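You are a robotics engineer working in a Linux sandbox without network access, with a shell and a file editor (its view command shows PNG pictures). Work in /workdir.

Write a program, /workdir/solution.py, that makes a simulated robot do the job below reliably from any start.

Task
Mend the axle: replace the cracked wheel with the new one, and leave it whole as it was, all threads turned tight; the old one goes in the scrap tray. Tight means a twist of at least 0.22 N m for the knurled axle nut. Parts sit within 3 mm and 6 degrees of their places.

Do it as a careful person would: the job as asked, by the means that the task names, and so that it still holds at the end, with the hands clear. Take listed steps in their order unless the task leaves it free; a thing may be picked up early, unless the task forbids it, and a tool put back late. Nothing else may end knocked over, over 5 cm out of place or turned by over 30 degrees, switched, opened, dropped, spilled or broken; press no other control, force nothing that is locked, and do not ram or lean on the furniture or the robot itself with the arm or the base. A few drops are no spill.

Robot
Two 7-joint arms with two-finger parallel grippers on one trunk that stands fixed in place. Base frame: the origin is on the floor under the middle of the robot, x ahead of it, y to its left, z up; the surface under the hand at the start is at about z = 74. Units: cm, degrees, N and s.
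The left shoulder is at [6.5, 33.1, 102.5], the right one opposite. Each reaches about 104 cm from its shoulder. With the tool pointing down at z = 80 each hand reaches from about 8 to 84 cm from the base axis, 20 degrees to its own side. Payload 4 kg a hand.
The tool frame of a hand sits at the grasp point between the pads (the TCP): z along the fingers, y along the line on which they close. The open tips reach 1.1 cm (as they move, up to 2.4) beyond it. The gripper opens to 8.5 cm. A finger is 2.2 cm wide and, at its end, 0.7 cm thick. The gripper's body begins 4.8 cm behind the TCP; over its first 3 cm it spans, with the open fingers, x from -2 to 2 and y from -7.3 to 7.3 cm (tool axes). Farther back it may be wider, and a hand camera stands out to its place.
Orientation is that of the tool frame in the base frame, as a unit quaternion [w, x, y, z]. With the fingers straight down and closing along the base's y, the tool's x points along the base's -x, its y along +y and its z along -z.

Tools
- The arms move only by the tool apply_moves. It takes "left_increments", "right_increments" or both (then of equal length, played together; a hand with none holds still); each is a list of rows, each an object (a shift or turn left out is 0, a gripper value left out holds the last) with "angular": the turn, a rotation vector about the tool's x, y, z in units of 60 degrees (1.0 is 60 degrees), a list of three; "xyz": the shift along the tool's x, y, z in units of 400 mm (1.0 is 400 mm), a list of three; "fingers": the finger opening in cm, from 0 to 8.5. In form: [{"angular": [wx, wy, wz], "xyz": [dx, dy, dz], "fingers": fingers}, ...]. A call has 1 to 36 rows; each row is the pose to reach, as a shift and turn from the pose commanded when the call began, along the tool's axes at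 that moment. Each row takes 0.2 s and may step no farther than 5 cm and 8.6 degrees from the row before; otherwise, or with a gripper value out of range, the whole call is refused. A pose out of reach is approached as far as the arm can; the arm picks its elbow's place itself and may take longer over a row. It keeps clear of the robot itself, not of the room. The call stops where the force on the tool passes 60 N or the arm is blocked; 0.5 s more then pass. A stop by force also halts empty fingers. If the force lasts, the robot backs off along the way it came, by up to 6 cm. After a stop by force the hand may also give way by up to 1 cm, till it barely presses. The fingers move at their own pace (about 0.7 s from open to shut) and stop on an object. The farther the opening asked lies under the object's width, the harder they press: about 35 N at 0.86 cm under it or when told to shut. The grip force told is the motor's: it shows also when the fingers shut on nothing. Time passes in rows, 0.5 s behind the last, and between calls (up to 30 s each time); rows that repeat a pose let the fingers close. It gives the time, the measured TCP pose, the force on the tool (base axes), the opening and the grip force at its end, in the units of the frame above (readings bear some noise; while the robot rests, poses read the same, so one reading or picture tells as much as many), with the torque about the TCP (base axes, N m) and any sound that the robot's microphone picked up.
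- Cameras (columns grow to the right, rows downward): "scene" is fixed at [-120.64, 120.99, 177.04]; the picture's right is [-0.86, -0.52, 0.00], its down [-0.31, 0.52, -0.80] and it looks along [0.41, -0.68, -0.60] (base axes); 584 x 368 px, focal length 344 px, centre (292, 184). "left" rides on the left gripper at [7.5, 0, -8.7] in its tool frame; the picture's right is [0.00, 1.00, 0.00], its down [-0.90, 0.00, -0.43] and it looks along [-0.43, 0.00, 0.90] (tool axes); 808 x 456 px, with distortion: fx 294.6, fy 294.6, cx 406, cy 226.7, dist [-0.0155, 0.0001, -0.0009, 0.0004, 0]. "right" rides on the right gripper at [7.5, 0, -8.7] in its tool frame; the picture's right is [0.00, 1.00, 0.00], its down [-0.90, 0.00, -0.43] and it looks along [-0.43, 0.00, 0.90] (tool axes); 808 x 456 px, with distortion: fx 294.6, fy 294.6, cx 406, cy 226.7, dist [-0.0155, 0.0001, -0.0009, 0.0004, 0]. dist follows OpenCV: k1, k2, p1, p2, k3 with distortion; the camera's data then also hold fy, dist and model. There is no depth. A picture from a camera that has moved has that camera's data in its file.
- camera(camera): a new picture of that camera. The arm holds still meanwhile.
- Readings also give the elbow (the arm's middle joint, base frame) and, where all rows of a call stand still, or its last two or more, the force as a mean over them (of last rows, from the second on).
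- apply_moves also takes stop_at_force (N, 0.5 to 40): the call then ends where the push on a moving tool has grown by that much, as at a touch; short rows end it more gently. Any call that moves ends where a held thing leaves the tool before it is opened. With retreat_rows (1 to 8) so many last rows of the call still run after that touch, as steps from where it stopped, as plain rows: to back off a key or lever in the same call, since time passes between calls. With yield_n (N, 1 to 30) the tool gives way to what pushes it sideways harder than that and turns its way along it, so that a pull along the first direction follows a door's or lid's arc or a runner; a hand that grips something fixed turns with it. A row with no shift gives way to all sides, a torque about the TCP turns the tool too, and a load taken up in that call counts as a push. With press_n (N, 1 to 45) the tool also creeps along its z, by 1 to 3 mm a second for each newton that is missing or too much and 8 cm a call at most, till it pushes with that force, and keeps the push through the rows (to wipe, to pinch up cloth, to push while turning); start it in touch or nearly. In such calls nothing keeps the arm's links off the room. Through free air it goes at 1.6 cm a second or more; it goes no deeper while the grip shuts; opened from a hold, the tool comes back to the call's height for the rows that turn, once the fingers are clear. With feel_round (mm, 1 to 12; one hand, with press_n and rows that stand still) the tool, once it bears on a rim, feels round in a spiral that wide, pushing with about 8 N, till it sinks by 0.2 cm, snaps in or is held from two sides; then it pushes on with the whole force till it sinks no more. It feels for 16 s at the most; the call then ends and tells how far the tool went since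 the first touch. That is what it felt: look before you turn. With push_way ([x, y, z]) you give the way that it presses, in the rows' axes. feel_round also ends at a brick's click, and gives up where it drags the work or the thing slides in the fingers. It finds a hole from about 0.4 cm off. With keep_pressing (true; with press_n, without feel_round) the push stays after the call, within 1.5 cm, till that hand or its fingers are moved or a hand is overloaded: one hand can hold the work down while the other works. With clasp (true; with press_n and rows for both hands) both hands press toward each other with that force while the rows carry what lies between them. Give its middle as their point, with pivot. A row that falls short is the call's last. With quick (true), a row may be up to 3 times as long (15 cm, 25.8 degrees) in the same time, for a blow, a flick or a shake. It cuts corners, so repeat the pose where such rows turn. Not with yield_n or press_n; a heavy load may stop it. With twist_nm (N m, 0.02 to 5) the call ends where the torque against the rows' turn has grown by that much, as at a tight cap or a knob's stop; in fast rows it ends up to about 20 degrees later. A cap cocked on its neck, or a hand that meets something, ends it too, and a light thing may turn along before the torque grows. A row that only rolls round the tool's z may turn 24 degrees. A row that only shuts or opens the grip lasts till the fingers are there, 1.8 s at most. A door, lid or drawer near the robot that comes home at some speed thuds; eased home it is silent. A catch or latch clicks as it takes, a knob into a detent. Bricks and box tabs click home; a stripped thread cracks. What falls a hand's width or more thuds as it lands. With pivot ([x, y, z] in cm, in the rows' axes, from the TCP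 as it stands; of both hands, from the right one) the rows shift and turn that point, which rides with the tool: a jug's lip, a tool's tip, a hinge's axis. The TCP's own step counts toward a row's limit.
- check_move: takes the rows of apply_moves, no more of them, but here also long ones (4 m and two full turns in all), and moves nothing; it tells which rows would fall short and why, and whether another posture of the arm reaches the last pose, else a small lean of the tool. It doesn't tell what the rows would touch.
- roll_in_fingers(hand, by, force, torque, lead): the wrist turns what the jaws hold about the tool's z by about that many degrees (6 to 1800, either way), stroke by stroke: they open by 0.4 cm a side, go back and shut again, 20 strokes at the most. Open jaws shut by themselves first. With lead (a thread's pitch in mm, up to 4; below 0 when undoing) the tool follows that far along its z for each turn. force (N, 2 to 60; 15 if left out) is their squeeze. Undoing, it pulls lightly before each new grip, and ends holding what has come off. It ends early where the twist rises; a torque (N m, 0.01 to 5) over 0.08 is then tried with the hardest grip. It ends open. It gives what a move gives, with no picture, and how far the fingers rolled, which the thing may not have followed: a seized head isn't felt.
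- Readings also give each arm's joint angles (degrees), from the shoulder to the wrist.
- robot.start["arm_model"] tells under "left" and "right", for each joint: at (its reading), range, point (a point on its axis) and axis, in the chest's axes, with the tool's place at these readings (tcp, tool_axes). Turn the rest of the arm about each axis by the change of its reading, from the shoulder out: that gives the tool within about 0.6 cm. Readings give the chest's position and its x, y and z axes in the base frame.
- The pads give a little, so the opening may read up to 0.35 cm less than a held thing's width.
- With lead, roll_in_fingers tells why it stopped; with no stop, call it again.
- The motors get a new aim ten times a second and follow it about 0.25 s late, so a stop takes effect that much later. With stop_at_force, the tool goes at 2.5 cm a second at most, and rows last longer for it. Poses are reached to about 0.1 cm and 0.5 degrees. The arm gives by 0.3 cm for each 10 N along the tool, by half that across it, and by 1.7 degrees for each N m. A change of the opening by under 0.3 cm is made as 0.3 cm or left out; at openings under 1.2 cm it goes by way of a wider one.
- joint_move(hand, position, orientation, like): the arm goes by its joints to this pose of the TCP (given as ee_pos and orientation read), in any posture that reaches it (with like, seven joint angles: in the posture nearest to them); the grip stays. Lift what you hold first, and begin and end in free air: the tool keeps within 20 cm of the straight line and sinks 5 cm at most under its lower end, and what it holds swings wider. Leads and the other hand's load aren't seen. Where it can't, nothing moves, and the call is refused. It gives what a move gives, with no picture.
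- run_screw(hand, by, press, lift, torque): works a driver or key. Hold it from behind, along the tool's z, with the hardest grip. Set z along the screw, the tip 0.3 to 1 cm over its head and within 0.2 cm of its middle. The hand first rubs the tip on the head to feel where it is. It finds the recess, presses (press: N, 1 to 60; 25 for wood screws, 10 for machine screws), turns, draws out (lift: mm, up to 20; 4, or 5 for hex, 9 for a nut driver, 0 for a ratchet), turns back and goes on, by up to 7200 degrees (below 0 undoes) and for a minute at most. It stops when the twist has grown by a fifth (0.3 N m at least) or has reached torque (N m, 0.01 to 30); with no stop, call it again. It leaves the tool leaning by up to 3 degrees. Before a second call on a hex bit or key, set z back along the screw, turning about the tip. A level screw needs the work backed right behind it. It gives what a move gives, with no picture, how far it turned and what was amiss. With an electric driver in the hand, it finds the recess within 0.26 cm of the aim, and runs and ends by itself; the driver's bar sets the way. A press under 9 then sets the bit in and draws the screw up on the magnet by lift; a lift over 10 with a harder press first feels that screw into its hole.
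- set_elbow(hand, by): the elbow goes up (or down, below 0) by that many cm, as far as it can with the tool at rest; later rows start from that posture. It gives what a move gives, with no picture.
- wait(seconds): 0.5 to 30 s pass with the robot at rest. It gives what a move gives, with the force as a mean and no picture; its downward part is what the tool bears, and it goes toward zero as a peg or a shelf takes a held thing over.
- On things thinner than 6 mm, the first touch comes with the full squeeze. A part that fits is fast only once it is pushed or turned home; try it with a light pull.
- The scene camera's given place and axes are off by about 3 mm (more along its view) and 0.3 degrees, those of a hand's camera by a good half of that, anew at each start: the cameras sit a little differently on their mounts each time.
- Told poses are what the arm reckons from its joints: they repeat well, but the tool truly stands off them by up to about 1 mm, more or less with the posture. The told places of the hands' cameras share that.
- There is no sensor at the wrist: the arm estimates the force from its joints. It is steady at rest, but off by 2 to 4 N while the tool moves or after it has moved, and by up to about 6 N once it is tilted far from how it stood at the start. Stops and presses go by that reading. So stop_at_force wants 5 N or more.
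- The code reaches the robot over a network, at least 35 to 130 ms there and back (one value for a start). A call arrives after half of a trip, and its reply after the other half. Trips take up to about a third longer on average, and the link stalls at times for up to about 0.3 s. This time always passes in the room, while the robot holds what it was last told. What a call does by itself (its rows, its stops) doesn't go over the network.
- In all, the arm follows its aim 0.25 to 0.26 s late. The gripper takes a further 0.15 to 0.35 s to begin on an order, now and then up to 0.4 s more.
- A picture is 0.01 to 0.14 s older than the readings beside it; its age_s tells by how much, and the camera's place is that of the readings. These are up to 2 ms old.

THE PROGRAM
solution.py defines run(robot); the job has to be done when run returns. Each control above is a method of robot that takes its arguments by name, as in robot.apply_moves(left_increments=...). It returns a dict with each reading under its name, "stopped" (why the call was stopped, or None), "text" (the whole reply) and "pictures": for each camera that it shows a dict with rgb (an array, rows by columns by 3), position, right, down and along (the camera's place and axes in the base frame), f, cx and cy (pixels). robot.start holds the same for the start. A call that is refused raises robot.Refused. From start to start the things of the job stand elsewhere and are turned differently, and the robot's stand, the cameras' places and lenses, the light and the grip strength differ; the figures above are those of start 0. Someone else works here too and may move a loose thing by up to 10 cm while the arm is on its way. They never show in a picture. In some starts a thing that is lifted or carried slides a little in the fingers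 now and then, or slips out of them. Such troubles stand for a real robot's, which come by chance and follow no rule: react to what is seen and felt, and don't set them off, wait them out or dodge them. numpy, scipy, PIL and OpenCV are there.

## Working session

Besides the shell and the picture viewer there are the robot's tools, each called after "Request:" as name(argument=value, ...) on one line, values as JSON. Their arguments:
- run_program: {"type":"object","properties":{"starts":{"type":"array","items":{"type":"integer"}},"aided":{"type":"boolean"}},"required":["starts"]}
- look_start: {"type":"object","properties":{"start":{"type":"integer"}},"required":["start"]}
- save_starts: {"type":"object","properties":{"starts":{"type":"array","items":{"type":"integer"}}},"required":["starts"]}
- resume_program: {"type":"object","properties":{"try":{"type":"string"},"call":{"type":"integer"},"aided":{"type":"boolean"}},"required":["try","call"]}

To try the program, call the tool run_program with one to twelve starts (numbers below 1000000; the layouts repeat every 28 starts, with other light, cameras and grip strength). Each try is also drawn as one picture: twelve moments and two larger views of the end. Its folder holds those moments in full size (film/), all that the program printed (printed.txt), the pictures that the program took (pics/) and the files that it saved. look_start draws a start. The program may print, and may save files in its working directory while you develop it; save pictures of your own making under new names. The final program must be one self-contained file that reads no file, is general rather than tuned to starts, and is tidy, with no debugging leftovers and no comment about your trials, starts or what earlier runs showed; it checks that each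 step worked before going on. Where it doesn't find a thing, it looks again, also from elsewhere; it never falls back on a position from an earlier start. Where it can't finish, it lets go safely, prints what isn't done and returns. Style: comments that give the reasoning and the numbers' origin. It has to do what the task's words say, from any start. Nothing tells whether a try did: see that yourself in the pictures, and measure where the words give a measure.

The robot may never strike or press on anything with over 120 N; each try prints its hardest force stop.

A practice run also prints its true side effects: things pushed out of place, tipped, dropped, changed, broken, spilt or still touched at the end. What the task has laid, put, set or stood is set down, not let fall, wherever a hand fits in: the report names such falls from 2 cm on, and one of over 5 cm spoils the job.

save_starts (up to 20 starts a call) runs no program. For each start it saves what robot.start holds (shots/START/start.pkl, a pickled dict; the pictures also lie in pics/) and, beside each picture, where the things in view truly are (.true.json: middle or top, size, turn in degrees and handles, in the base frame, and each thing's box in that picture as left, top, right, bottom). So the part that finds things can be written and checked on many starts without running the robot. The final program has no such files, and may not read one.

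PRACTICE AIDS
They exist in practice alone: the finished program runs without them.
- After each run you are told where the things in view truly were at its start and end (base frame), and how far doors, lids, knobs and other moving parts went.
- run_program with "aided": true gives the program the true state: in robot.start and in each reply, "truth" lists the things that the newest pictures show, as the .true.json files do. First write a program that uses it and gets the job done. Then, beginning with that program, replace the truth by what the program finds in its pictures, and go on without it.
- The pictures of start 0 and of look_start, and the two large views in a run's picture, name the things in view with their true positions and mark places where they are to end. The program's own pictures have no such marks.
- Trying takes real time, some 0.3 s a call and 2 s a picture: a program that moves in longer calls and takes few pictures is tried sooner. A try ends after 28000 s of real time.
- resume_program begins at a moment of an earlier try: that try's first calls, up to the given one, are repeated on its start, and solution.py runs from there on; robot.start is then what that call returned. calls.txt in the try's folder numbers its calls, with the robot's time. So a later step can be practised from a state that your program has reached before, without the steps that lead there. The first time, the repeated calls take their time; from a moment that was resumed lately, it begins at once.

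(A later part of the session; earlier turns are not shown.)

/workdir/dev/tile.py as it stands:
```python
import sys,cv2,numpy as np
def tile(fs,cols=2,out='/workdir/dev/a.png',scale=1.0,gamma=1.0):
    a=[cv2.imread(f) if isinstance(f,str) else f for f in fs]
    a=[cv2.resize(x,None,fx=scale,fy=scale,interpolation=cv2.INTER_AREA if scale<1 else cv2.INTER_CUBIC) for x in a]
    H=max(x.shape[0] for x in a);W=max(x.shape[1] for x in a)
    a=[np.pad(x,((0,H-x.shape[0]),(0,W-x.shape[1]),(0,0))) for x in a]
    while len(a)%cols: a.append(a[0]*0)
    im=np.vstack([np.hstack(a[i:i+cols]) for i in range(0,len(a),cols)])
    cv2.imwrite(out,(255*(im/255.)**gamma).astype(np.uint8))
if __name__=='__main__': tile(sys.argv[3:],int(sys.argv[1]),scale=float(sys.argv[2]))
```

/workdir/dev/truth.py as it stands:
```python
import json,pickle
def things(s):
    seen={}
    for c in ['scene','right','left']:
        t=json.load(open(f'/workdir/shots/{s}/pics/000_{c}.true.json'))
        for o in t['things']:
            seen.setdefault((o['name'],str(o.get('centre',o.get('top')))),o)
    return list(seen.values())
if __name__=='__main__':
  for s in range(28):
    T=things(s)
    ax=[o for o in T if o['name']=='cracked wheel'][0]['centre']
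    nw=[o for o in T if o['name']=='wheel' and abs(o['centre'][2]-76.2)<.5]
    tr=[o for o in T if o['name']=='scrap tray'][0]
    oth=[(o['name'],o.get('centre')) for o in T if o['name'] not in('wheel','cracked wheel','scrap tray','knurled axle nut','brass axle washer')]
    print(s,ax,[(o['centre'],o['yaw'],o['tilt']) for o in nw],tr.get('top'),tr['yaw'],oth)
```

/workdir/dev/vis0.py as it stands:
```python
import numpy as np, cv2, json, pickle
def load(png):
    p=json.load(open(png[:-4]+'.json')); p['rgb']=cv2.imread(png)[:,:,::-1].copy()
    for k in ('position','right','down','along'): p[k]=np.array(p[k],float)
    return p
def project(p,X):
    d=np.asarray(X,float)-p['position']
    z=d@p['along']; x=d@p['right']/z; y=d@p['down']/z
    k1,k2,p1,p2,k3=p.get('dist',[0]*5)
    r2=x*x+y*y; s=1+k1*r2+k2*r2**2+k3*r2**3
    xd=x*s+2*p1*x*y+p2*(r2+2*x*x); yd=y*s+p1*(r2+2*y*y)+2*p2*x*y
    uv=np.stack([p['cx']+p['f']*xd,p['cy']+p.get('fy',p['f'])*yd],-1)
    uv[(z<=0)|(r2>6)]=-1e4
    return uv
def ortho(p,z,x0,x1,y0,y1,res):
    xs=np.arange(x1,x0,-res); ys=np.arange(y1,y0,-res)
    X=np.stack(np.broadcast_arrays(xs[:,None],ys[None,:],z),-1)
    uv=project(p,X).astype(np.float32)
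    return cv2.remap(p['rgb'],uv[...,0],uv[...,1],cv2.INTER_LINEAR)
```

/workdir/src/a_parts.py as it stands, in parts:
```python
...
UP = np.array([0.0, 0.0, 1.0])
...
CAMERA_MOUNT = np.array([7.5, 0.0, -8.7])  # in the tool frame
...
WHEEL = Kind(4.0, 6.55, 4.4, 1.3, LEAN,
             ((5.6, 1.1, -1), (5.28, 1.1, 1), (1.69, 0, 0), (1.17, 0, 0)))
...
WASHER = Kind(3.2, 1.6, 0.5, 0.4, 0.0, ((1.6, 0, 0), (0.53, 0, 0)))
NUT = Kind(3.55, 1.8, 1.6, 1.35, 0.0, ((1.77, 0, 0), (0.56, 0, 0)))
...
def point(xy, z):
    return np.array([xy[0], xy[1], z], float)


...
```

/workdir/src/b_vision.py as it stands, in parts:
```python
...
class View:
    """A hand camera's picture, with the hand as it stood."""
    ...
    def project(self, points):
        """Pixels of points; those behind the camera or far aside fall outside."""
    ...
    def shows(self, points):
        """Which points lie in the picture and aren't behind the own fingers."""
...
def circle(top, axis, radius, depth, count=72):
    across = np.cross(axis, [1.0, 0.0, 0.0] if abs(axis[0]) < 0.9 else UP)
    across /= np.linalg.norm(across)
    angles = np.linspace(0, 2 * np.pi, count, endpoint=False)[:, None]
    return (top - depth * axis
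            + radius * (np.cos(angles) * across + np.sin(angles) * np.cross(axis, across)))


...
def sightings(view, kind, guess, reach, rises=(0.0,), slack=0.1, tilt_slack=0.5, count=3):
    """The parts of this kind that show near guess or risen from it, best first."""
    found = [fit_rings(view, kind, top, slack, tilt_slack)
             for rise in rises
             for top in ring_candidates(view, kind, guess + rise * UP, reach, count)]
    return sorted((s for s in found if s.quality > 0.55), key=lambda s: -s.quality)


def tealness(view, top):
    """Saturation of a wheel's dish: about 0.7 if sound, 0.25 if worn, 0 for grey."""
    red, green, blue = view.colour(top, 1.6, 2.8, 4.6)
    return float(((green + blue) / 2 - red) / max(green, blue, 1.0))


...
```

```bash
cd /workdir; cat solution.py; ls runs/010_start0 runs/010_start0/pics | head -80; ls runs/011_start0/pics; cat dev/t_start.py; python3 dev/truth.py | cut -c1-200
```

```text
import numpy as np, cv2, pickle
from scipy.spatial.transform import Rotation as Rot

def quat_R(q): return Rot.from_quat([q[1],q[2],q[3],q[0]]).as_matrix()
def R_quat(R):
    q=Rot.from_matrix(R).as_quat(); return [float(q[3]),float(q[0]),float(q[1]),float(q[2])]
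def Rz(a): return Rot.from_euler('z',a,degrees=True).as_matrix()
def Ry(a): return Rot.from_euler('y',a,degrees=True).as_matrix()
def Rx(a): return Rot.from_euler('x',a,degrees=True).as_matrix()
DOWN=np.diag([-1.,1,-1])
def ori(yaw=0,tilt=0,roll=0): return Rz(yaw)@Ry(-tilt)@DOWN@Rz(roll)
class Bot:
    def __init__(s,robot):
        s.r=robot; s.last=robot.start; s.n=0
    def pose(s,h): return np.array(s.last[h+'_ee_pos'],float),quat_R(s.last[h+'_orientation'])
    def rows(s,h,p,R,step=4.0,astep=7.5,fingers=None):
        p0,R0=s.pose(h)
        d=R0.T@(np.array(p)-p0); w=np.degrees(Rot.from_matrix(R0.T@R).as_rotvec())
        n=int(max(1,np.ceil(np.linalg.norm(d)/step),np.ceil(np.linalg.norm(w)/astep)))
        rows=[{'xyz':(d*k/n/40).tolist(),'angular':(w*k/n/60).tolist()} for k in range(1,n+1)]
        if fingers is not None:
            for r in rows: r['fingers']=fingers
        return rows
    def go(s,h,p,R,step=4.0,astep=7.5,fingers=None,**kw):
        for _ in range(3):
            s.n+=1
            if s.n>250: raise RuntimeError('call guard')
            rows=s.rows(h,p,R,step,astep,fingers)
            s.last=s.r.apply_moves(**{h+'_increments':rows[:36]},**kw)
            if len(rows)<=36 or s.last['stopped']: break
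        s.show(h,'go',p)
        return s.last
    def show(s,h,tag,p=None):
        L=s.last
        print(tag,h,None if p is None else np.round(p,2).tolist(),'->',L[h+'_ee_pos'],'F',L[h+'_ft_force'],'T',L[h+'_torque'],'w',L[h+'_gripper_width'],'g',L[h+'_grip_force'],'J',L[h+'_joint angles'],'t',L['clock'],'stop',(L['stopped'] or '')[:60])
    def grip(s,h,w,n=1):
        s.last=s.r.apply_moves(**{h+'_increments':[{'fingers':w}]*n}); s.show(h,'grip %.2f'%w); return s.last
    def pic(s,h):
        r=s.r.camera(camera=h); s.rep=r
        return r['pictures'][h]
def tr(rep,names=('nut','washer','spacer','wheel')):
    for o in rep.get('truth',[]):
        if any(n in o['name'] for n in names): print('    T',o['name'],o.get('centre'),o.get('size'),'yaw',o.get('yaw'),'tilt',o.get('tilt'))
def head(rep): print('    >>',[l for l in rep['text'].split('\n') if not l.startswith(('left_','right_','chest','clock'))])
def turn(b,h,deg,lead=0.15,step=20,fingers=None,**kw):
    n=int(np.ceil(abs(deg)/step))
    rows=[{'angular':[0,0,deg*k/n/60],'xyz':[0,0,lead*deg/360*k/n/40]} for k in range(1,n+1)]
    if fingers is not None:
        for r in rows: r['fingers']=fingers
    b.last=b.r.apply_moves(**{h+'_increments':rows},**kw)
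    L=b.last
    nut=[(o['centre'],o['yaw'],o['tilt']) for o in L.get('truth',[]) if 'nut' in o['name']]
    print('turn',deg,L[h+'_ee_pos'],'F',L[h+'_ft_force'],'T',L[h+'_torque'],'w',L[h+'_gripper_width'],'j7',L[h+'_joint angles'][6],'t',L['clock'],L['stopped'],nut)
TILT=38
def tcp_for(xy,ztip,R,tilt):
    t=np.radians(tilt)
    corner=np.array([-1.1 if tilt else 0,0,2.32])
    return np.array([xy[0],xy[1],ztip])-R@corner
def fine(b,h,p,R,n=3):
    for k in range(n):
        if np.linalg.norm(b.pose(h)[0]-p)<0.05: break
        b.go(h,p,R)
def on(rep,name):
    print('    T',[(o['name'][:7],o['centre'],o['tilt']) for o in rep.get('truth',[]) if name in o['name'] and 'centre' in o and o['centre'][2]>82])
def run(robot):
    b=Bot(robot)
    h='left'
    ax=np.array([60,17.])
    b.go('right',[28,-50,115],ori(-40,0,0))
    T=ori(0,TILT,-180)
    b.pic(h)
    def trial(name,off,zt,zlow,zfoot):
        hi=zt+96.0-zfoot
        q=tcp_for(ax+off,hi,T,TILT); b.go(h,q,T); fine(b,h,q,T,1)
        print('== offset',off)
        b.go(h,tcp_for(ax+off,zlow,T,TILT),T,step=.4,stop_at_force=12); on(b.last,name)
        p,R=b.pose(h)
        b.go(h,p+[0,0,q[2]-p[2]],T,step=1); on(b.last,name)
    for off in ([0,.15],[0,-.3],[.3,0]): trial('wheel',np.array(off),91.9,93.5,88.8)
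    def park(zt,w,name,spot,zput):
        b.go(h,tcp_for(spot,zt+96.5-zput,T,TILT),T)
        b.go(h,tcp_for(spot,zt+75-zput,T,TILT),T); b.pic(h)
        b.go(h,tcp_for(spot,zt+73-zput,T,TILT),T,step=.3,stop_at_force=6); tr(b.last,[name])
        b.grip(h,w+1.6)
        b.go(h,tcp_for(spot,81,T,TILT),T); b.pic(h)
        b.go(h,tcp_for(spot,97,T,TILT),T)
    def take(zt,w,name,zput):
        b.go(h,tcp_for(ax,97,T,TILT),T,fingers=w+1.6); b.pic(h)
        q=tcp_for(ax,zt,T,TILT)
        b.go(h,q,T,step=.5,stop_at_force=8); fine(b,h,q,T,1); b.pic(h)
        b.grip(h,0)
        b.go(h,tcp_for(ax,zt+96.5-zput,T,TILT),T,step=.5,stop_at_force=15); b.pic(h); on(b.rep,name)
    park(91.9,3.8,'wheel',[52,-8],88.8)
    take(86.9,3.0,'spacer',86.6)
    for off in ([0,.15],[.3,0]): trial('spacer',np.array(off),86.9,90,86.6)
    park(86.9,3.0,'spacer',[64,-2],86.6)
    take(85.3,3.8,'cracked',82.2)
runs/010_start0:
calls.txt
film
film.png
pics
printed.txt
solution.py

runs/010_start0/pics:
075_left.json
075_left.png
078_left.json
078_left.png
085_left.json
085_left.png
088_left.json
088_left.png
095_left.json
095_left.png
097_left.json
097_left.png
104_left.json
104_left.png
108_left.json
108_left.png
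113_left.json
113_left.png
115_left.json
115_left.png
118_left.json
118_left.png
121_left.json
121_left.png
117_left.json
117_left.png
119_left.json
119_left.png
136_left.json
136_left.png
140_left.json
140_left.png
144_left.json
144_left.png
147_left.json
147_left.png
151_left.json
151_left.png
162_left.json
162_left.png
166_left.json
166_left.png
169_left.json
169_left.png
173_left.json
173_left.png
176_left.json
176_left.png
import sys,time,pickle; sys.path.insert(0,'/workdir/dev')
exec(open('/workdir/src/a_parts.py').read()+open('/workdir/src/b_vision.py').read())
from truth import things
def qR(q): return Rotation.from_quat([q[1],q[2],q[3],q[0]]).as_matrix()
for s in range(28):
    d=pickle.load(open(f'/workdir/shots/{s}/start.pkl','rb')); T=things(s)
    ax=[o for o in T if o['name']=='cracked wheel'][0]['centre']
    nw=[o for o in T if o['name']=='wheel' and abs(o['centre'][2]-76.2)<.5][0]['centre']
    tr=[o for o in T if o['name']=='scrap tray'][0]; tr=tr.get('top',tr.get('centre'))
    out=[]; t=time.time()
    for h in ('left','right'):
        v=View(d['pictures'][h],qR(d[h+'_orientation']),8.5)
        for z,true in ((93.2,ax),(78.4,nw)):
            S=sightings(v,WHEEL,np.array([65,5,z]),45,slack=.3,count=6)
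            out.append(h[0]+str(z)+str([(round(apart(x.top,true),1),round(x.quality,2),round(tealness(v,x.top),2)) for x in S]))
        p=find_tray(v,np.array([70,-15.]),40)
        out.append('tray '+('-' if p is None else '%.1f'%apart(p,tr)))
    print(s,*out,'%.1fs'%(time.time()-t))
0 [60.0, 17.0, 84.4] [([50.6, 36.4, 76.2], 62.0, 0)] [81.0, -13.6, 74.4] -117.0 []
1 [65.0, 12.0, 84.4] [([60.7, 36.9, 76.2], -16.0, 0)] [67.5, -23.0, 74.4] -100.0 []
2 [65.0, -8.0, 84.4] [([68.9, 26.0, 76.2], 75.0, 0)] [88.5, -27.6, 74.4] -92.0 []
3 [65.0, -8.0, 84.4] [([60.0, 12.7, 76.2], -179.0, 0)] [72.7, -38.8, 74.4] -104.0 []
4 [60.0, 7.0, 84.4] [([47.9, 26.7, 76.2], 66.0, 0)] [65.3, -27.3, 74.4] -115.0 []
5 [60.0, 7.0, 84.4] [([58.9, 31.5, 76.2], -142.0, 0)] [82.3, -16.7, 74.4] -125.0 []
6 [60.0, -3.0, 84.4] [([62.6, 29.0, 76.2], 174.0, 0)] [68.4, -34.2, 74.4] -99.0 []
7 [65.0, 12.0, 84.4] [([69.7, 29.0, 76.2], 154.0, 0)] [82.6, -21.0, 74.4] -90.0 []
8 [65.0, 2.0, 84.4] [([62.2, 21.2, 76.2], -54.0, 0)] [67.7, -16.1, 74.4] -91.0 []
9 [60.0, -13.0, 84.4] [([63.6, 9.3, 76.2], 158.0, 0)] [67.2, -38.8, 74.4] -120.0 []
10 [60.0, -3.0, 84.4] [([60.2, 16.1, 76.2], -13.0, 0)] [82.9, -20.8, 74.4] -117.0 []
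11 [60.0, -13.0, 84.4] [([64.9, 15.4, 76.2], 171.0, 0)] [82.7, -30.3, 74.4] -109.0 []
12 [65.0, 2.0, 84.4] [([60.3, 26.4, 76.2], 89.0, 0)] [75.7, -19.6, 74.4] -85.0 []
13 [65.0, 12.0, 84.4] [([62.5, 31.2, 76.2], -85.0, 0)] [79.0, -13.2, 74.4] -91.0 []
14 [60.0, 7.0, 84.4] [([62.6, 27.2, 76.2], 73.0, 0)] [84.3, -16.9, 74.4] -124.0 []
15 [60.0, -3.0, 84.4] [([68.4, 14.6, 76.2], -143.0, 0)] [61.3, -32.3, 74.4] -114.0 []
16 [60.0, 17.0, 84.4] [([57.0, 32.4, 76.2], 177.0, 0)] [84.3, -11.2, 74.4] -51.0 []
17 [65.0, 2.0, 84.4] [([74.2, 22.3, 76.2], 62.0, 0)] [77.2, -24.0, 74.4] -81.0 []
18 [65.0, -8.0, 84.4] [([55.8, 9.8, 76.2], 33.0, 0)] [66.8, -28.7, 74.4] -104.0 []
19 [60.0, 7.0, 84.4] [([72.9, 26.4, 76.2], 87.0, 0)] [67.5, -20.6, 74.4] -94.0 []
20 [60.0, -3.0, 84.4] [([65.4, 33.2, 76.2], -119.0, 0)] [83.4, -27.1, 74.4] -95.0 []
21 [60.0, -13.0, 84.4] [([66.9, 21.0, 76.2], 173.0, 0)] [64.1, -32.9, 74.4] -91.0 []
22 [65.0, 2.0, 84.4] [([64.5, 26.7, 76.2], 20.0, 0)] [69.1, -28.1, 74.4] -64.0 []
23 [60.0, 2.0, 84.4] [([61.3, 25.9, 76.2], 63.0, 0)] [64.3, -27.2, 74.4] -85.0 []
24 [70.0, 27.0, 84.4] [([60.3, 45.3, 76.2], 117.0, 0)] [91.1, -0.8, 74.4] -99.0 []
25 [65.0, 2.0, 84.4] [([76.6, 25.7, 76.2], 71.0, 0)] [71.5, -20.4, 74.4] -114.0 []
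26 [60.0, -3.0, 84.4] [([63.8, 33.2, 76.2], -102.0, 0)] [74.7, -30.2, 74.4] -85.0 []
27 [60.0, 2.0, 84.4] [([59.8, 20.1, 76.2], -9.0, 0)] [74.1, -30.8, 74.4] -98.0 []
```

View /workdir/start0/pics/000_scene.png

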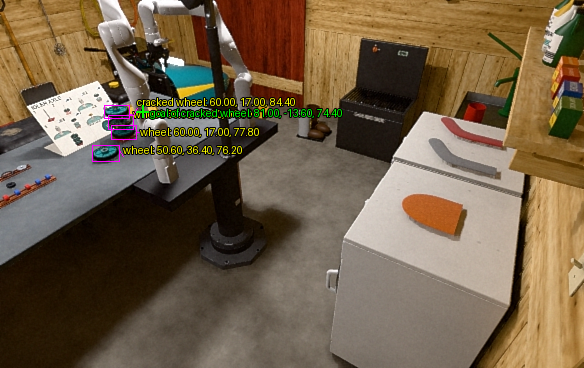

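View /workdir/start0/pics/000_right.png

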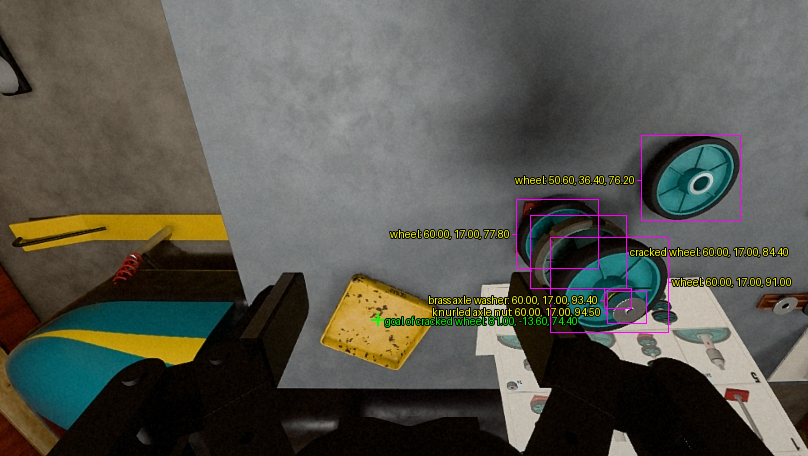

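```bash
cd /workdir; python3 dev/tile.py 3 0.6 runs/010_start0/pics/*.png; cat runs/010_start0/pics/075_left.json; grep -n camera runs/010_start0/calls.txt | head -30
```

```text
{"position": [63.75, 23.49, 108.76], "right": [0.8705, -0.4922, -0.0013], "down": [-0.4436, -0.7858, 0.4309], "along": [-0.2131, -0.3746, -0.9023], "f": 294.6, "cx": 406.0, "cy": 226.7, "fy": 294.6, "dist": [-0.0155, 0.0001, -0.0009, 0.0004, 0], "model": "radial", "age_s": 0.044}2:2 2.7 s camera
55:55 134.3 s camera
57:57 136.9 s camera
63:63 145.7 s camera
66:66 149.4 s camera
72:72 154.8 s camera
74:74 156.9 s camera
80:80 169.0 s camera
83:83 173.9 s camera
88:88 180.5 s camera
90:90 182.4 s camera
92:92 186.4 s camera
95:95 189.3 s camera
```

View /workdir/dev/a.png

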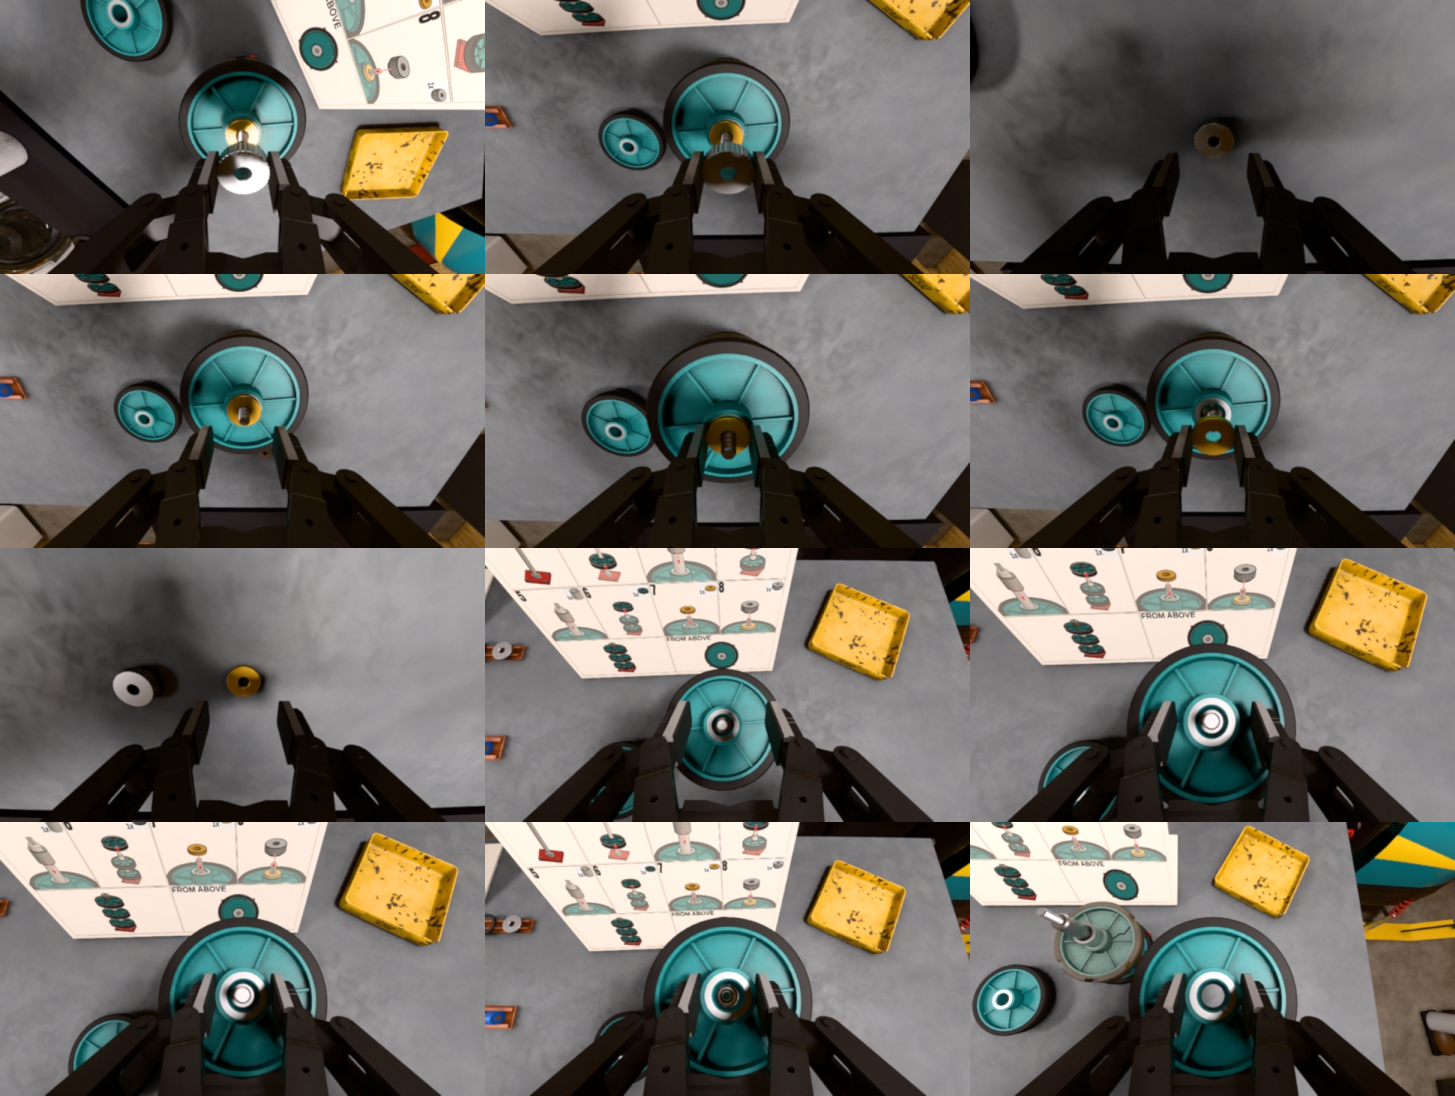

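```bash
cd /workdir; cat > dev/ov.py <<'EOF'
import sys,time,pickle; sys.path.insert(0,'/workdir/dev')
exec(open('/workdir/src/a_parts.py').read()+open('/workdir/src/b_vision.py').read())
from vis0 import load
from tile import tile
def axes_of(p):
    s,c=0.4308,0.9024
    x=-c*p['down']-s*p['along']; z=-s*p['down']+c*p['along']
    return np.stack([x,p['right'],z],1)
def view(f,opening=8.5):
    p=load(f); return View(p,axes_of(p),opening)
def tcp(v): return v.origin-v.tool_axes@CAMERA_MOUNT
def draw(v,kind,S,size=240,zoom=None,centre=None):
    c=v.project((S[0].top if S else centre)[None])[0]
    d=np.linalg.norm((S[0].top if S else centre)-v.origin)
    half=max(20,int(kind.radius*1.5/d*295))
    z=size/half
    M=np.array([[z,0,size-z*c[0]],[0,z,size-z*c[1]]])
    im=cv2.warpAffine(np.ascontiguousarray(v.picture['rgb'][:,:,::-1]),M,(2*size,2*size),flags=cv2.INTER_CUBIC)
    im=(255*(im/255.)**0.7).astype(np.uint8)
    for k,s in enumerate(S[:1]):
        for r,dd,_ in kind.rings:
            P=circle(s.top,s.axis,r,dd); sh=v.shows(P)
            for q,o in zip(v.project(P),sh):
                q=M@[q[0],q[1],1]
                cv2.circle(im,(int(round(q[0])),int(round(q[1]))),1,(0,0,255) if o else (255,0,0),-1)
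    if S: cv2.putText(im,'%.2f %s t%.1f'%(S[0].quality,np.round(S[0].top,2),S[0].tilt),(2,14),0,0.5,(0,255,0),1)
    return im
EOF
cat > dev/t_close.py <<'EOF'
exec(open('/workdir/dev/ov.py').read())
R='/workdir/runs/010_start0/pics/%03d_left.png'
ims=[]
def t(n,kind,op,guess=None,ztop=None,**kw):
    v=view(R%n,op); T=tcp(v)
    if guess is None:
        g=T+v.tool_axes@np.array([-1.1 if kind.lean else 0,0,2.32])+kind.bite*UP
    else: g=np.array(guess,float)
    if ztop: g=point(T,ztop)
    t0=time.time(); S=sightings(v,kind,g,**kw)
    print(n,np.round(T,2),np.round(g,2),[(np.round(s.top,2).tolist(),round(s.quality,2),round(s.tilt,1)) for s in S],'%.2f'%(time.time()-t0))
    ims.append(draw(v,kind,S,centre=g))
t(75,NUT,3.55,reach=1,slack=.3,tilt_slack=4)
t(78,NUT,3.55,reach=1,slack=.3,tilt_slack=4)
t(85,NUT,5,ztop=75.6,reach=10)
t(88,WASHER,4.4,guess=[60,17,93.7],reach=2)
t(88,WHEEL,4.4,guess=[60,17,93.2],reach=2)
t(95,WASHER,3.2,guess=[60,17,93.7],reach=2)
t(97,WASHER,3.15,reach=1,slack=.3,tilt_slack=4)
t(104,WASHER,4.4,ztop=74.5,reach=10)
t(104,NUT,4.4,ztop=75.6,reach=12)
t(108,WHEEL,5.4,guess=[60,17,93.2],reach=2)
t(118,WHEEL,3.96,reach=1,slack=.3,tilt_slack=4)
t(121,WHEEL,3.96,reach=1,slack=.3,tilt_slack=4)
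tile(ims,4,scale=.8)
EOF
python3 dev/t_close.py
```

```text
75 [ 60.05  16.97 100.06] [60.05 16.97 99.09] [([60.06, 17.04, 99.15], 0.95, 0.8)] 0.05
78 [59.99 16.95 99.99] [59.99 16.94 99.02] [([59.97, 16.98, 98.92], 0.9, 1.0)] 0.04
85 [40.09 12.06 80.99] [40.09 12.06 75.6 ] [([40.36, 12.04, 75.63], 0.84, 0.0)] 0.21
88 [59.98 17.19 99.77] [60.  17.  93.7] [([60.21, 17.19, 93.69], 0.8, 0.0)] 0.07
88 [59.98 17.19 99.77] [60.  17.  93.2] [([60.23, 17.16, 93.14], 0.76, 0.2)] 0.08
95 [59.96 17.12 95.63] [60.  17.  93.7] [([60.24, 17.13, 93.67], 0.73, 0.0), ([58.77, 17.1, 93.71], 0.59, 0.0)] 0.10
97 [60.06 17.06 98.96] [60.06 17.07 97.04] [([60.44, 17.11, 97.14], 0.73, 2.4)] 0.09
104 [40.06  2.09 81.01] [40.06  2.09 74.5 ] [([40.51, 2.1, 74.48], 1.0, 0.1)] 0.24
104 [40.06  2.09 81.01] [40.06  2.09 75.6 ] [([40.28, 12.07, 75.57], 1.0, 0.0), ([40.93, 2.01, 75.59], 0.71, 0.0), ([40.84, 1.14, 75.59], 0.58, 0.0)] 0.27
108 [ 59.67  16.54 100.45] [60.  17.  93.2] [([60.16, 17.16, 93.23], 0.99, 0.2)] 0.12
118 [ 59.4   16.94 102.04] [ 59.98  16.95 100.84] [([60.1, 16.97, 100.76], 0.98, 1.3)] 0.09
121 [ 51.62   0.38 101.59] [ 52.1    0.19 100.38] [([52.27, 0.32, 100.3], 0.96, 3.8)] 0.11
```

View /workdir/dev/a.png

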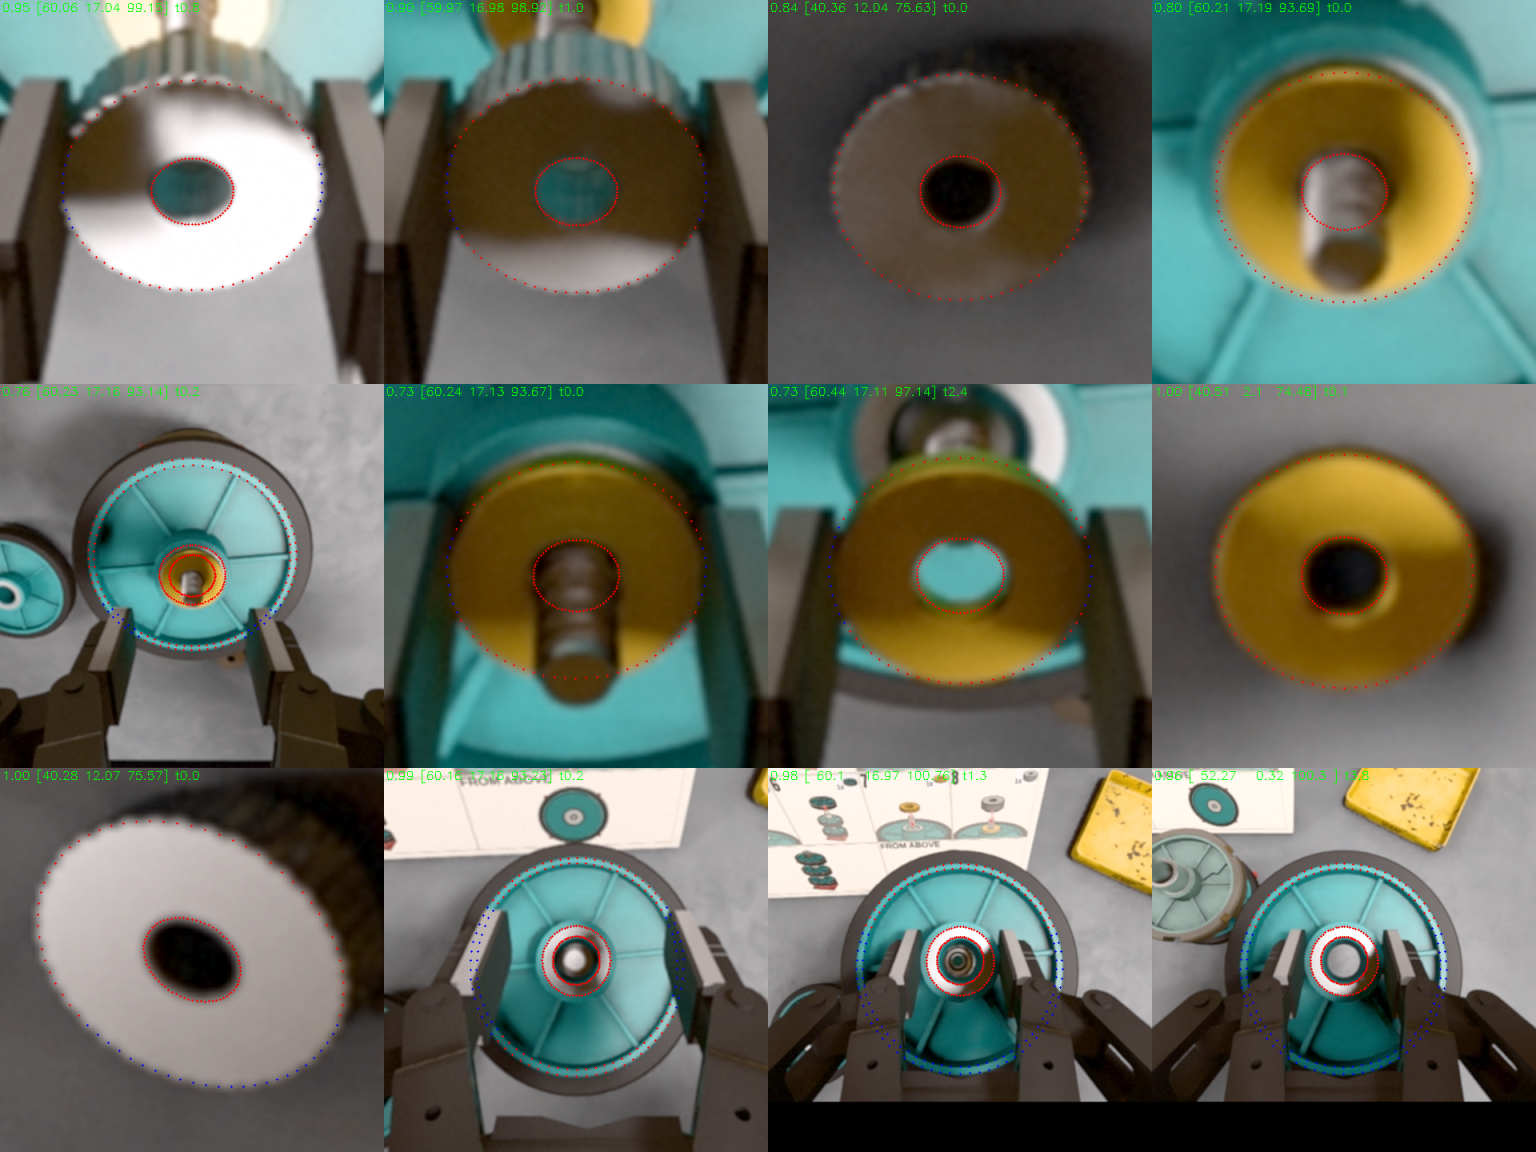

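```bash
cd /workdir; cat > dev/t_close2.py <<'EOF'
exec(open('/workdir/dev/ov.py').read())
R='/workdir/runs/011_start0/pics/%03d_left.png'
ims=[]
def t(n,kind,op,guess=None,ztop=None,**kw):
    v=view(R%n,op); T=tcp(v)
    if guess is None:
        g=T+v.tool_axes@np.array([-1.1 if kind.lean else 0,0,2.32])+kind.bite*UP
    else: g=np.array(guess,float)
    if ztop: g=point(T,ztop)
    t0=time.time(); S=sightings(v,kind,g,**kw)
    print(n,np.round(T,2),np.round(g,2),[(np.round(s.top,2).tolist(),round(s.quality,2),round(s.tilt,1),round(tealness(v,s.top),2)) for s in S],'%.2f'%(time.time()-t0))
    ims.append(draw(v,kind,S,centre=g))
t(136,WHEEL,3.96,reach=1,slack=.3,tilt_slack=4)
t(140,WHEEL,5.4,ztop=78.4,reach=4)
t(144,SPACER,4.6,guess=[60,17,88.8],reach=1)
t(147,SPACER,4.6,guess=[60,17,88.8],reach=1)
t(151,SPACER,3,reach=1,slack=.3,tilt_slack=4)
t(162,SPACER,3,reach=1,slack=.3,tilt_slack=4)
t(166,SPACER,4.6,ztop=76.2,reach=4)
t(144,WHEEL,4.6,guess=[60,17,86.6],reach=2)
t(169,WHEEL,5.4,guess=[60,17,86.6],reach=2)
t(173,WHEEL,5.4,guess=[60,17,86.6],reach=2)
t(176,WHEEL,3.96,reach=1,slack=.3,tilt_slack=4)
tile(ims,4,scale=.8)
for s in range(28):
    d=pickle.load(open(f'/workdir/shots/{s}/start.pkl','rb'))
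    print(s,d['left_ee_pos'],d['left_orientation'],d['left_joint angles'][6],d['right_ee_pos'],d['right_orientation'],d['right_joint angles'][6],d['chest position'])
EOF
python3 dev/t_close2.py
```

```text
136 [51.51 -7.87 80.64] [52.07 -7.88 79.43] [([52.25, -7.84, 79.35], 0.97, 3.0, 0.48)] 0.12
140 [51.38 -7.9  83.51] [51.38 -7.9  78.4 ] [([52.01, -7.88, 78.39], 1.0, 0.1, 0.44)] 0.12
144 [59.37 16.98 99.42] [60.  17.  88.8] [([60.18, 17.15, 88.81], 0.74, 0.0, 0.12)] 0.07
147 [59.46 17.04 89.39] [60.  17.  88.8] [] 0.08
151 [59.4  17.04 99.38] [59.96 17.03 98.77] [([60.13, 17.08, 98.77], 0.86, 0.2, -0.08)] 0.08
162 [63.42 -1.98 77.82] [63.99 -1.98 77.21] [([64.23, -1.95, 77.24], 0.94, 1.0, -0.01)] 0.07
166 [63.37 -1.85 83.41] [63.37 -1.85 76.2 ] [([64.3, -1.99, 76.22], 0.89, 0.0, -0.01)] 0.08
144 [59.37 16.98 99.42] [60.  17.  86.6] [([60.2, 17.19, 86.61], 0.92, 0.2, 0.12)] 0.09
169 [59.44 17.12 99.52] [60.  17.  86.6] [([60.2, 17.18, 86.59], 0.88, 0.2, 0.12)] 0.06
173 [59.46 17.   87.82] [60.  17.  86.6] [([60.2, 17.16, 86.56], 0.63, 0.2, 0.14)] 0.13
176 [ 59.45  16.99 102.05] [ 60.    16.97 100.84] [([60.12, 17.01, 100.82], 0.97, 0.2, 0.12)] 0.10
0 [30.14, 22.58, 124.42] [0.0, -0.002, 1.0, 0.0] 147.6 [45.33, -7.71, 111.59] [0.002, 0.0, 1.0, 0.0] 140.7 [-0.0, 0.01, 102.47]
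1 [37.71, 26.36, 114.39] [0.001, 0.0, 1.0, 0.0] 167.9 [35.89, -11.19, 120.49] [0.0, 0.002, 1.0, 0.001] 143.4 [-0.01, -0.01, 102.46]
2 [43.33, 15.35, 111.53] [0.001, 0.001, 1.0, 0.0] 146.0 [32.53, -18.91, 122.01] [0.0, 0.0, 1.0, 0.0] 152.3 [-0.01, -0.0, 102.47]
3 [44.82, 10.26, 111.52] [0.0, 0.0, 1.0, 0.0] 143.3 [39.14, -24.16, 115.86] [0.0, 0.0, 1.0, 0.0] 150.9 [0.0, 0.02, 102.47]
4 [33.39, 17.32, 122.21] [0.0, -0.001, 1.0, 0.0] 150.5 [43.36, -15.36, 111.51] [0.0, -0.001, 1.0, 0.0] 145.8 [-0.0, 0.0, 102.48]
5 [39.68, 23.18, 117.52] [0.0, 0.0, 1.0, 0.0] 161.2 [44.59, -11.13, 111.5] [0.0, 0.0, 1.0, 0.0] 142.9 [-0.0, 0.0, 102.49]
6 [35.03, 13.7, 120.59] [0.0, 0.0, 1.0, -0.001] 145.9 [42.77, -16.93, 111.52] [0.0, 0.001, 1.0, 0.0] 145.7 [0.0, 0.0, 102.47]
7 [31.06, 21.24, 124.3] [0.001, 0.0, 1.0, -0.001] 142.8 [37.07, -6.61, 118.79] [0.0, 0.0, 1.0, 0.0] 139.7 [0.01, 0.01, 102.5]
8 [40.64, 21.51, 115.9] [0.0, 0.0, 1.0, 0.0] 158.4 [36.05, -10.8, 117.06] [-0.001, 0.001, 1.0, 0.001] 143.3 [-0.01, 0.0, 102.48]
9 [53.99, 6.38, 114.27] [0.0, 0.0, 1.0, 0.0] 147.0 [38.77, -24.62, 113.89] [0.0, -0.001, 1.0, 0.001] 139.5 [0.01, -0.0, 102.49]
10 [36.05, 10.8, 120.78] [0.0, 0.0, 1.0, 0.0] 143.6 [32.27, -19.31, 120.99] [0.0, -0.001, 1.0, -0.001] 151.7 [-0.01, -0.01, 102.48]
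11 [35.73, 11.81, 119.16] [0.0, 0.0, 1.0, 0.0] 142.8 [39.24, -23.93, 111.48] [0.0, 0.0, 1.0, 0.0] 138.4 [-0.01, -0.0, 102.49]
12 [41.84, 19.17, 116.29] [0.0, 0.0, 1.0, 0.0] 153.3 [35.03, -13.62, 115.65] [0.0, 0.0, 1.0, 0.0] 144.0 [-0.0, -0.01, 102.5]
13 [38.17, 25.57, 115.33] [0.001, 0.001, 1.0, -0.001] 158.9 [35.94, -11.09, 117.26] [0.0, 0.0, 1.0, 0.0] 143.4 [0.02, -0.01, 102.46]
14 [40.95, 20.96, 115.0] [0.0, 0.0, 1.0, 0.0] 155.9 [42.66, -17.18, 111.58] [0.001, -0.001, 1.0, -0.001] 148.8 [0.0, -0.0, 102.49]
15 [36.06, 10.59, 116.79] [0.0, -0.001, 1.0, 0.0] 142.8 [33.88, -16.41, 116.85] [0.0, 0.0, 1.0, 0.0] 149.1 [0.01, -0.0, 102.46]
16 [31.36, 20.8, 120.27] [0.0, 0.0, 1.0, 0.0] 153.5 [45.55, -6.4, 111.52] [0.0, 0.0, 1.0, 0.0] 142.5 [-0.01, 0.01, 102.47]
17 [34.63, 14.79, 116.16] [0.002, 0.001, 1.0, 0.0] 146.3 [35.1, -13.49, 117.1] [0.0, -0.001, 1.0, -0.001] 146.0 [-0.0, -0.02, 102.47]
18 [36.7, 8.21, 119.72] [0.0, 0.0, 1.0, 0.0] 140.3 [38.15, -25.76, 117.16] [-0.001, 0.0, 1.0, 0.0] 160.3 [-0.0, -0.0, 102.48]
19 [40.72, 21.43, 116.11] [0.0, -0.001, 1.0, 0.0] 157.6 [36.39, -9.6, 115.65] [0.0, 0.0, 1.0, 0.0] 142.7 [-0.01, -0.0, 102.48]
20 [35.74, 11.73, 117.73] [0.0, 0.0, 1.0, 0.0] 144.4 [40.38, -22.01, 113.56] [0.0, 0.0, 1.0, 0.0] 146.6 [-0.0, -0.0, 102.49]
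21 [36.41, 9.42, 116.32] [-0.001, 0.0, 1.0, 0.0] 141.3 [38.82, -24.74, 117.06] [0.001, 0.001, 1.0, 0.0] 154.6 [0.01, -0.01, 102.5]
22 [35.56, 12.41, 117.43] [0.001, -0.001, 1.0, 0.0] 144.9 [42.15, -18.42, 111.5] [0.0, 0.0, 1.0, 0.0] 143.3 [-0.01, 0.03, 102.49]
23 [40.15, 22.43, 111.51] [0.0, 0.0, 1.0, 0.0] 126.5 [43.28, -15.56, 114.0] [0.0, 0.0, 1.0, 0.0] 147.9 [0.01, 0.0, 102.48]
24 [40.81, 35.96, 111.53] [0.001, -0.001, 1.0, 0.0] 146.4 [45.85, -3.7, 116.14] [0.0, 0.0, 1.0, 0.0] 142.2 [-0.0, 0.0, 102.48]
25 [34.37, 15.26, 118.53] [0.0, 0.0, 1.0, 0.0] 147.9 [44.29, -12.49, 111.53] [0.0, 0.002, 1.0, 0.001] 142.6 [0.02, -0.01, 102.48]
26 [43.47, 14.96, 113.78] [0.0, 0.0, 1.0, 0.0] 148.1 [41.77, -19.31, 116.15] [0.001, 0.0, 1.0, 0.0] 151.8 [-0.0, 0.01, 102.46]
27 [42.01, 18.7, 114.67] [0.0, 0.0, 1.0, 0.0] 154.5 [35.44, -12.44, 117.78] [-0.001, -0.001, 1.0, 0.0] 145.2 [-0.01, -0.0, 102.49]
```

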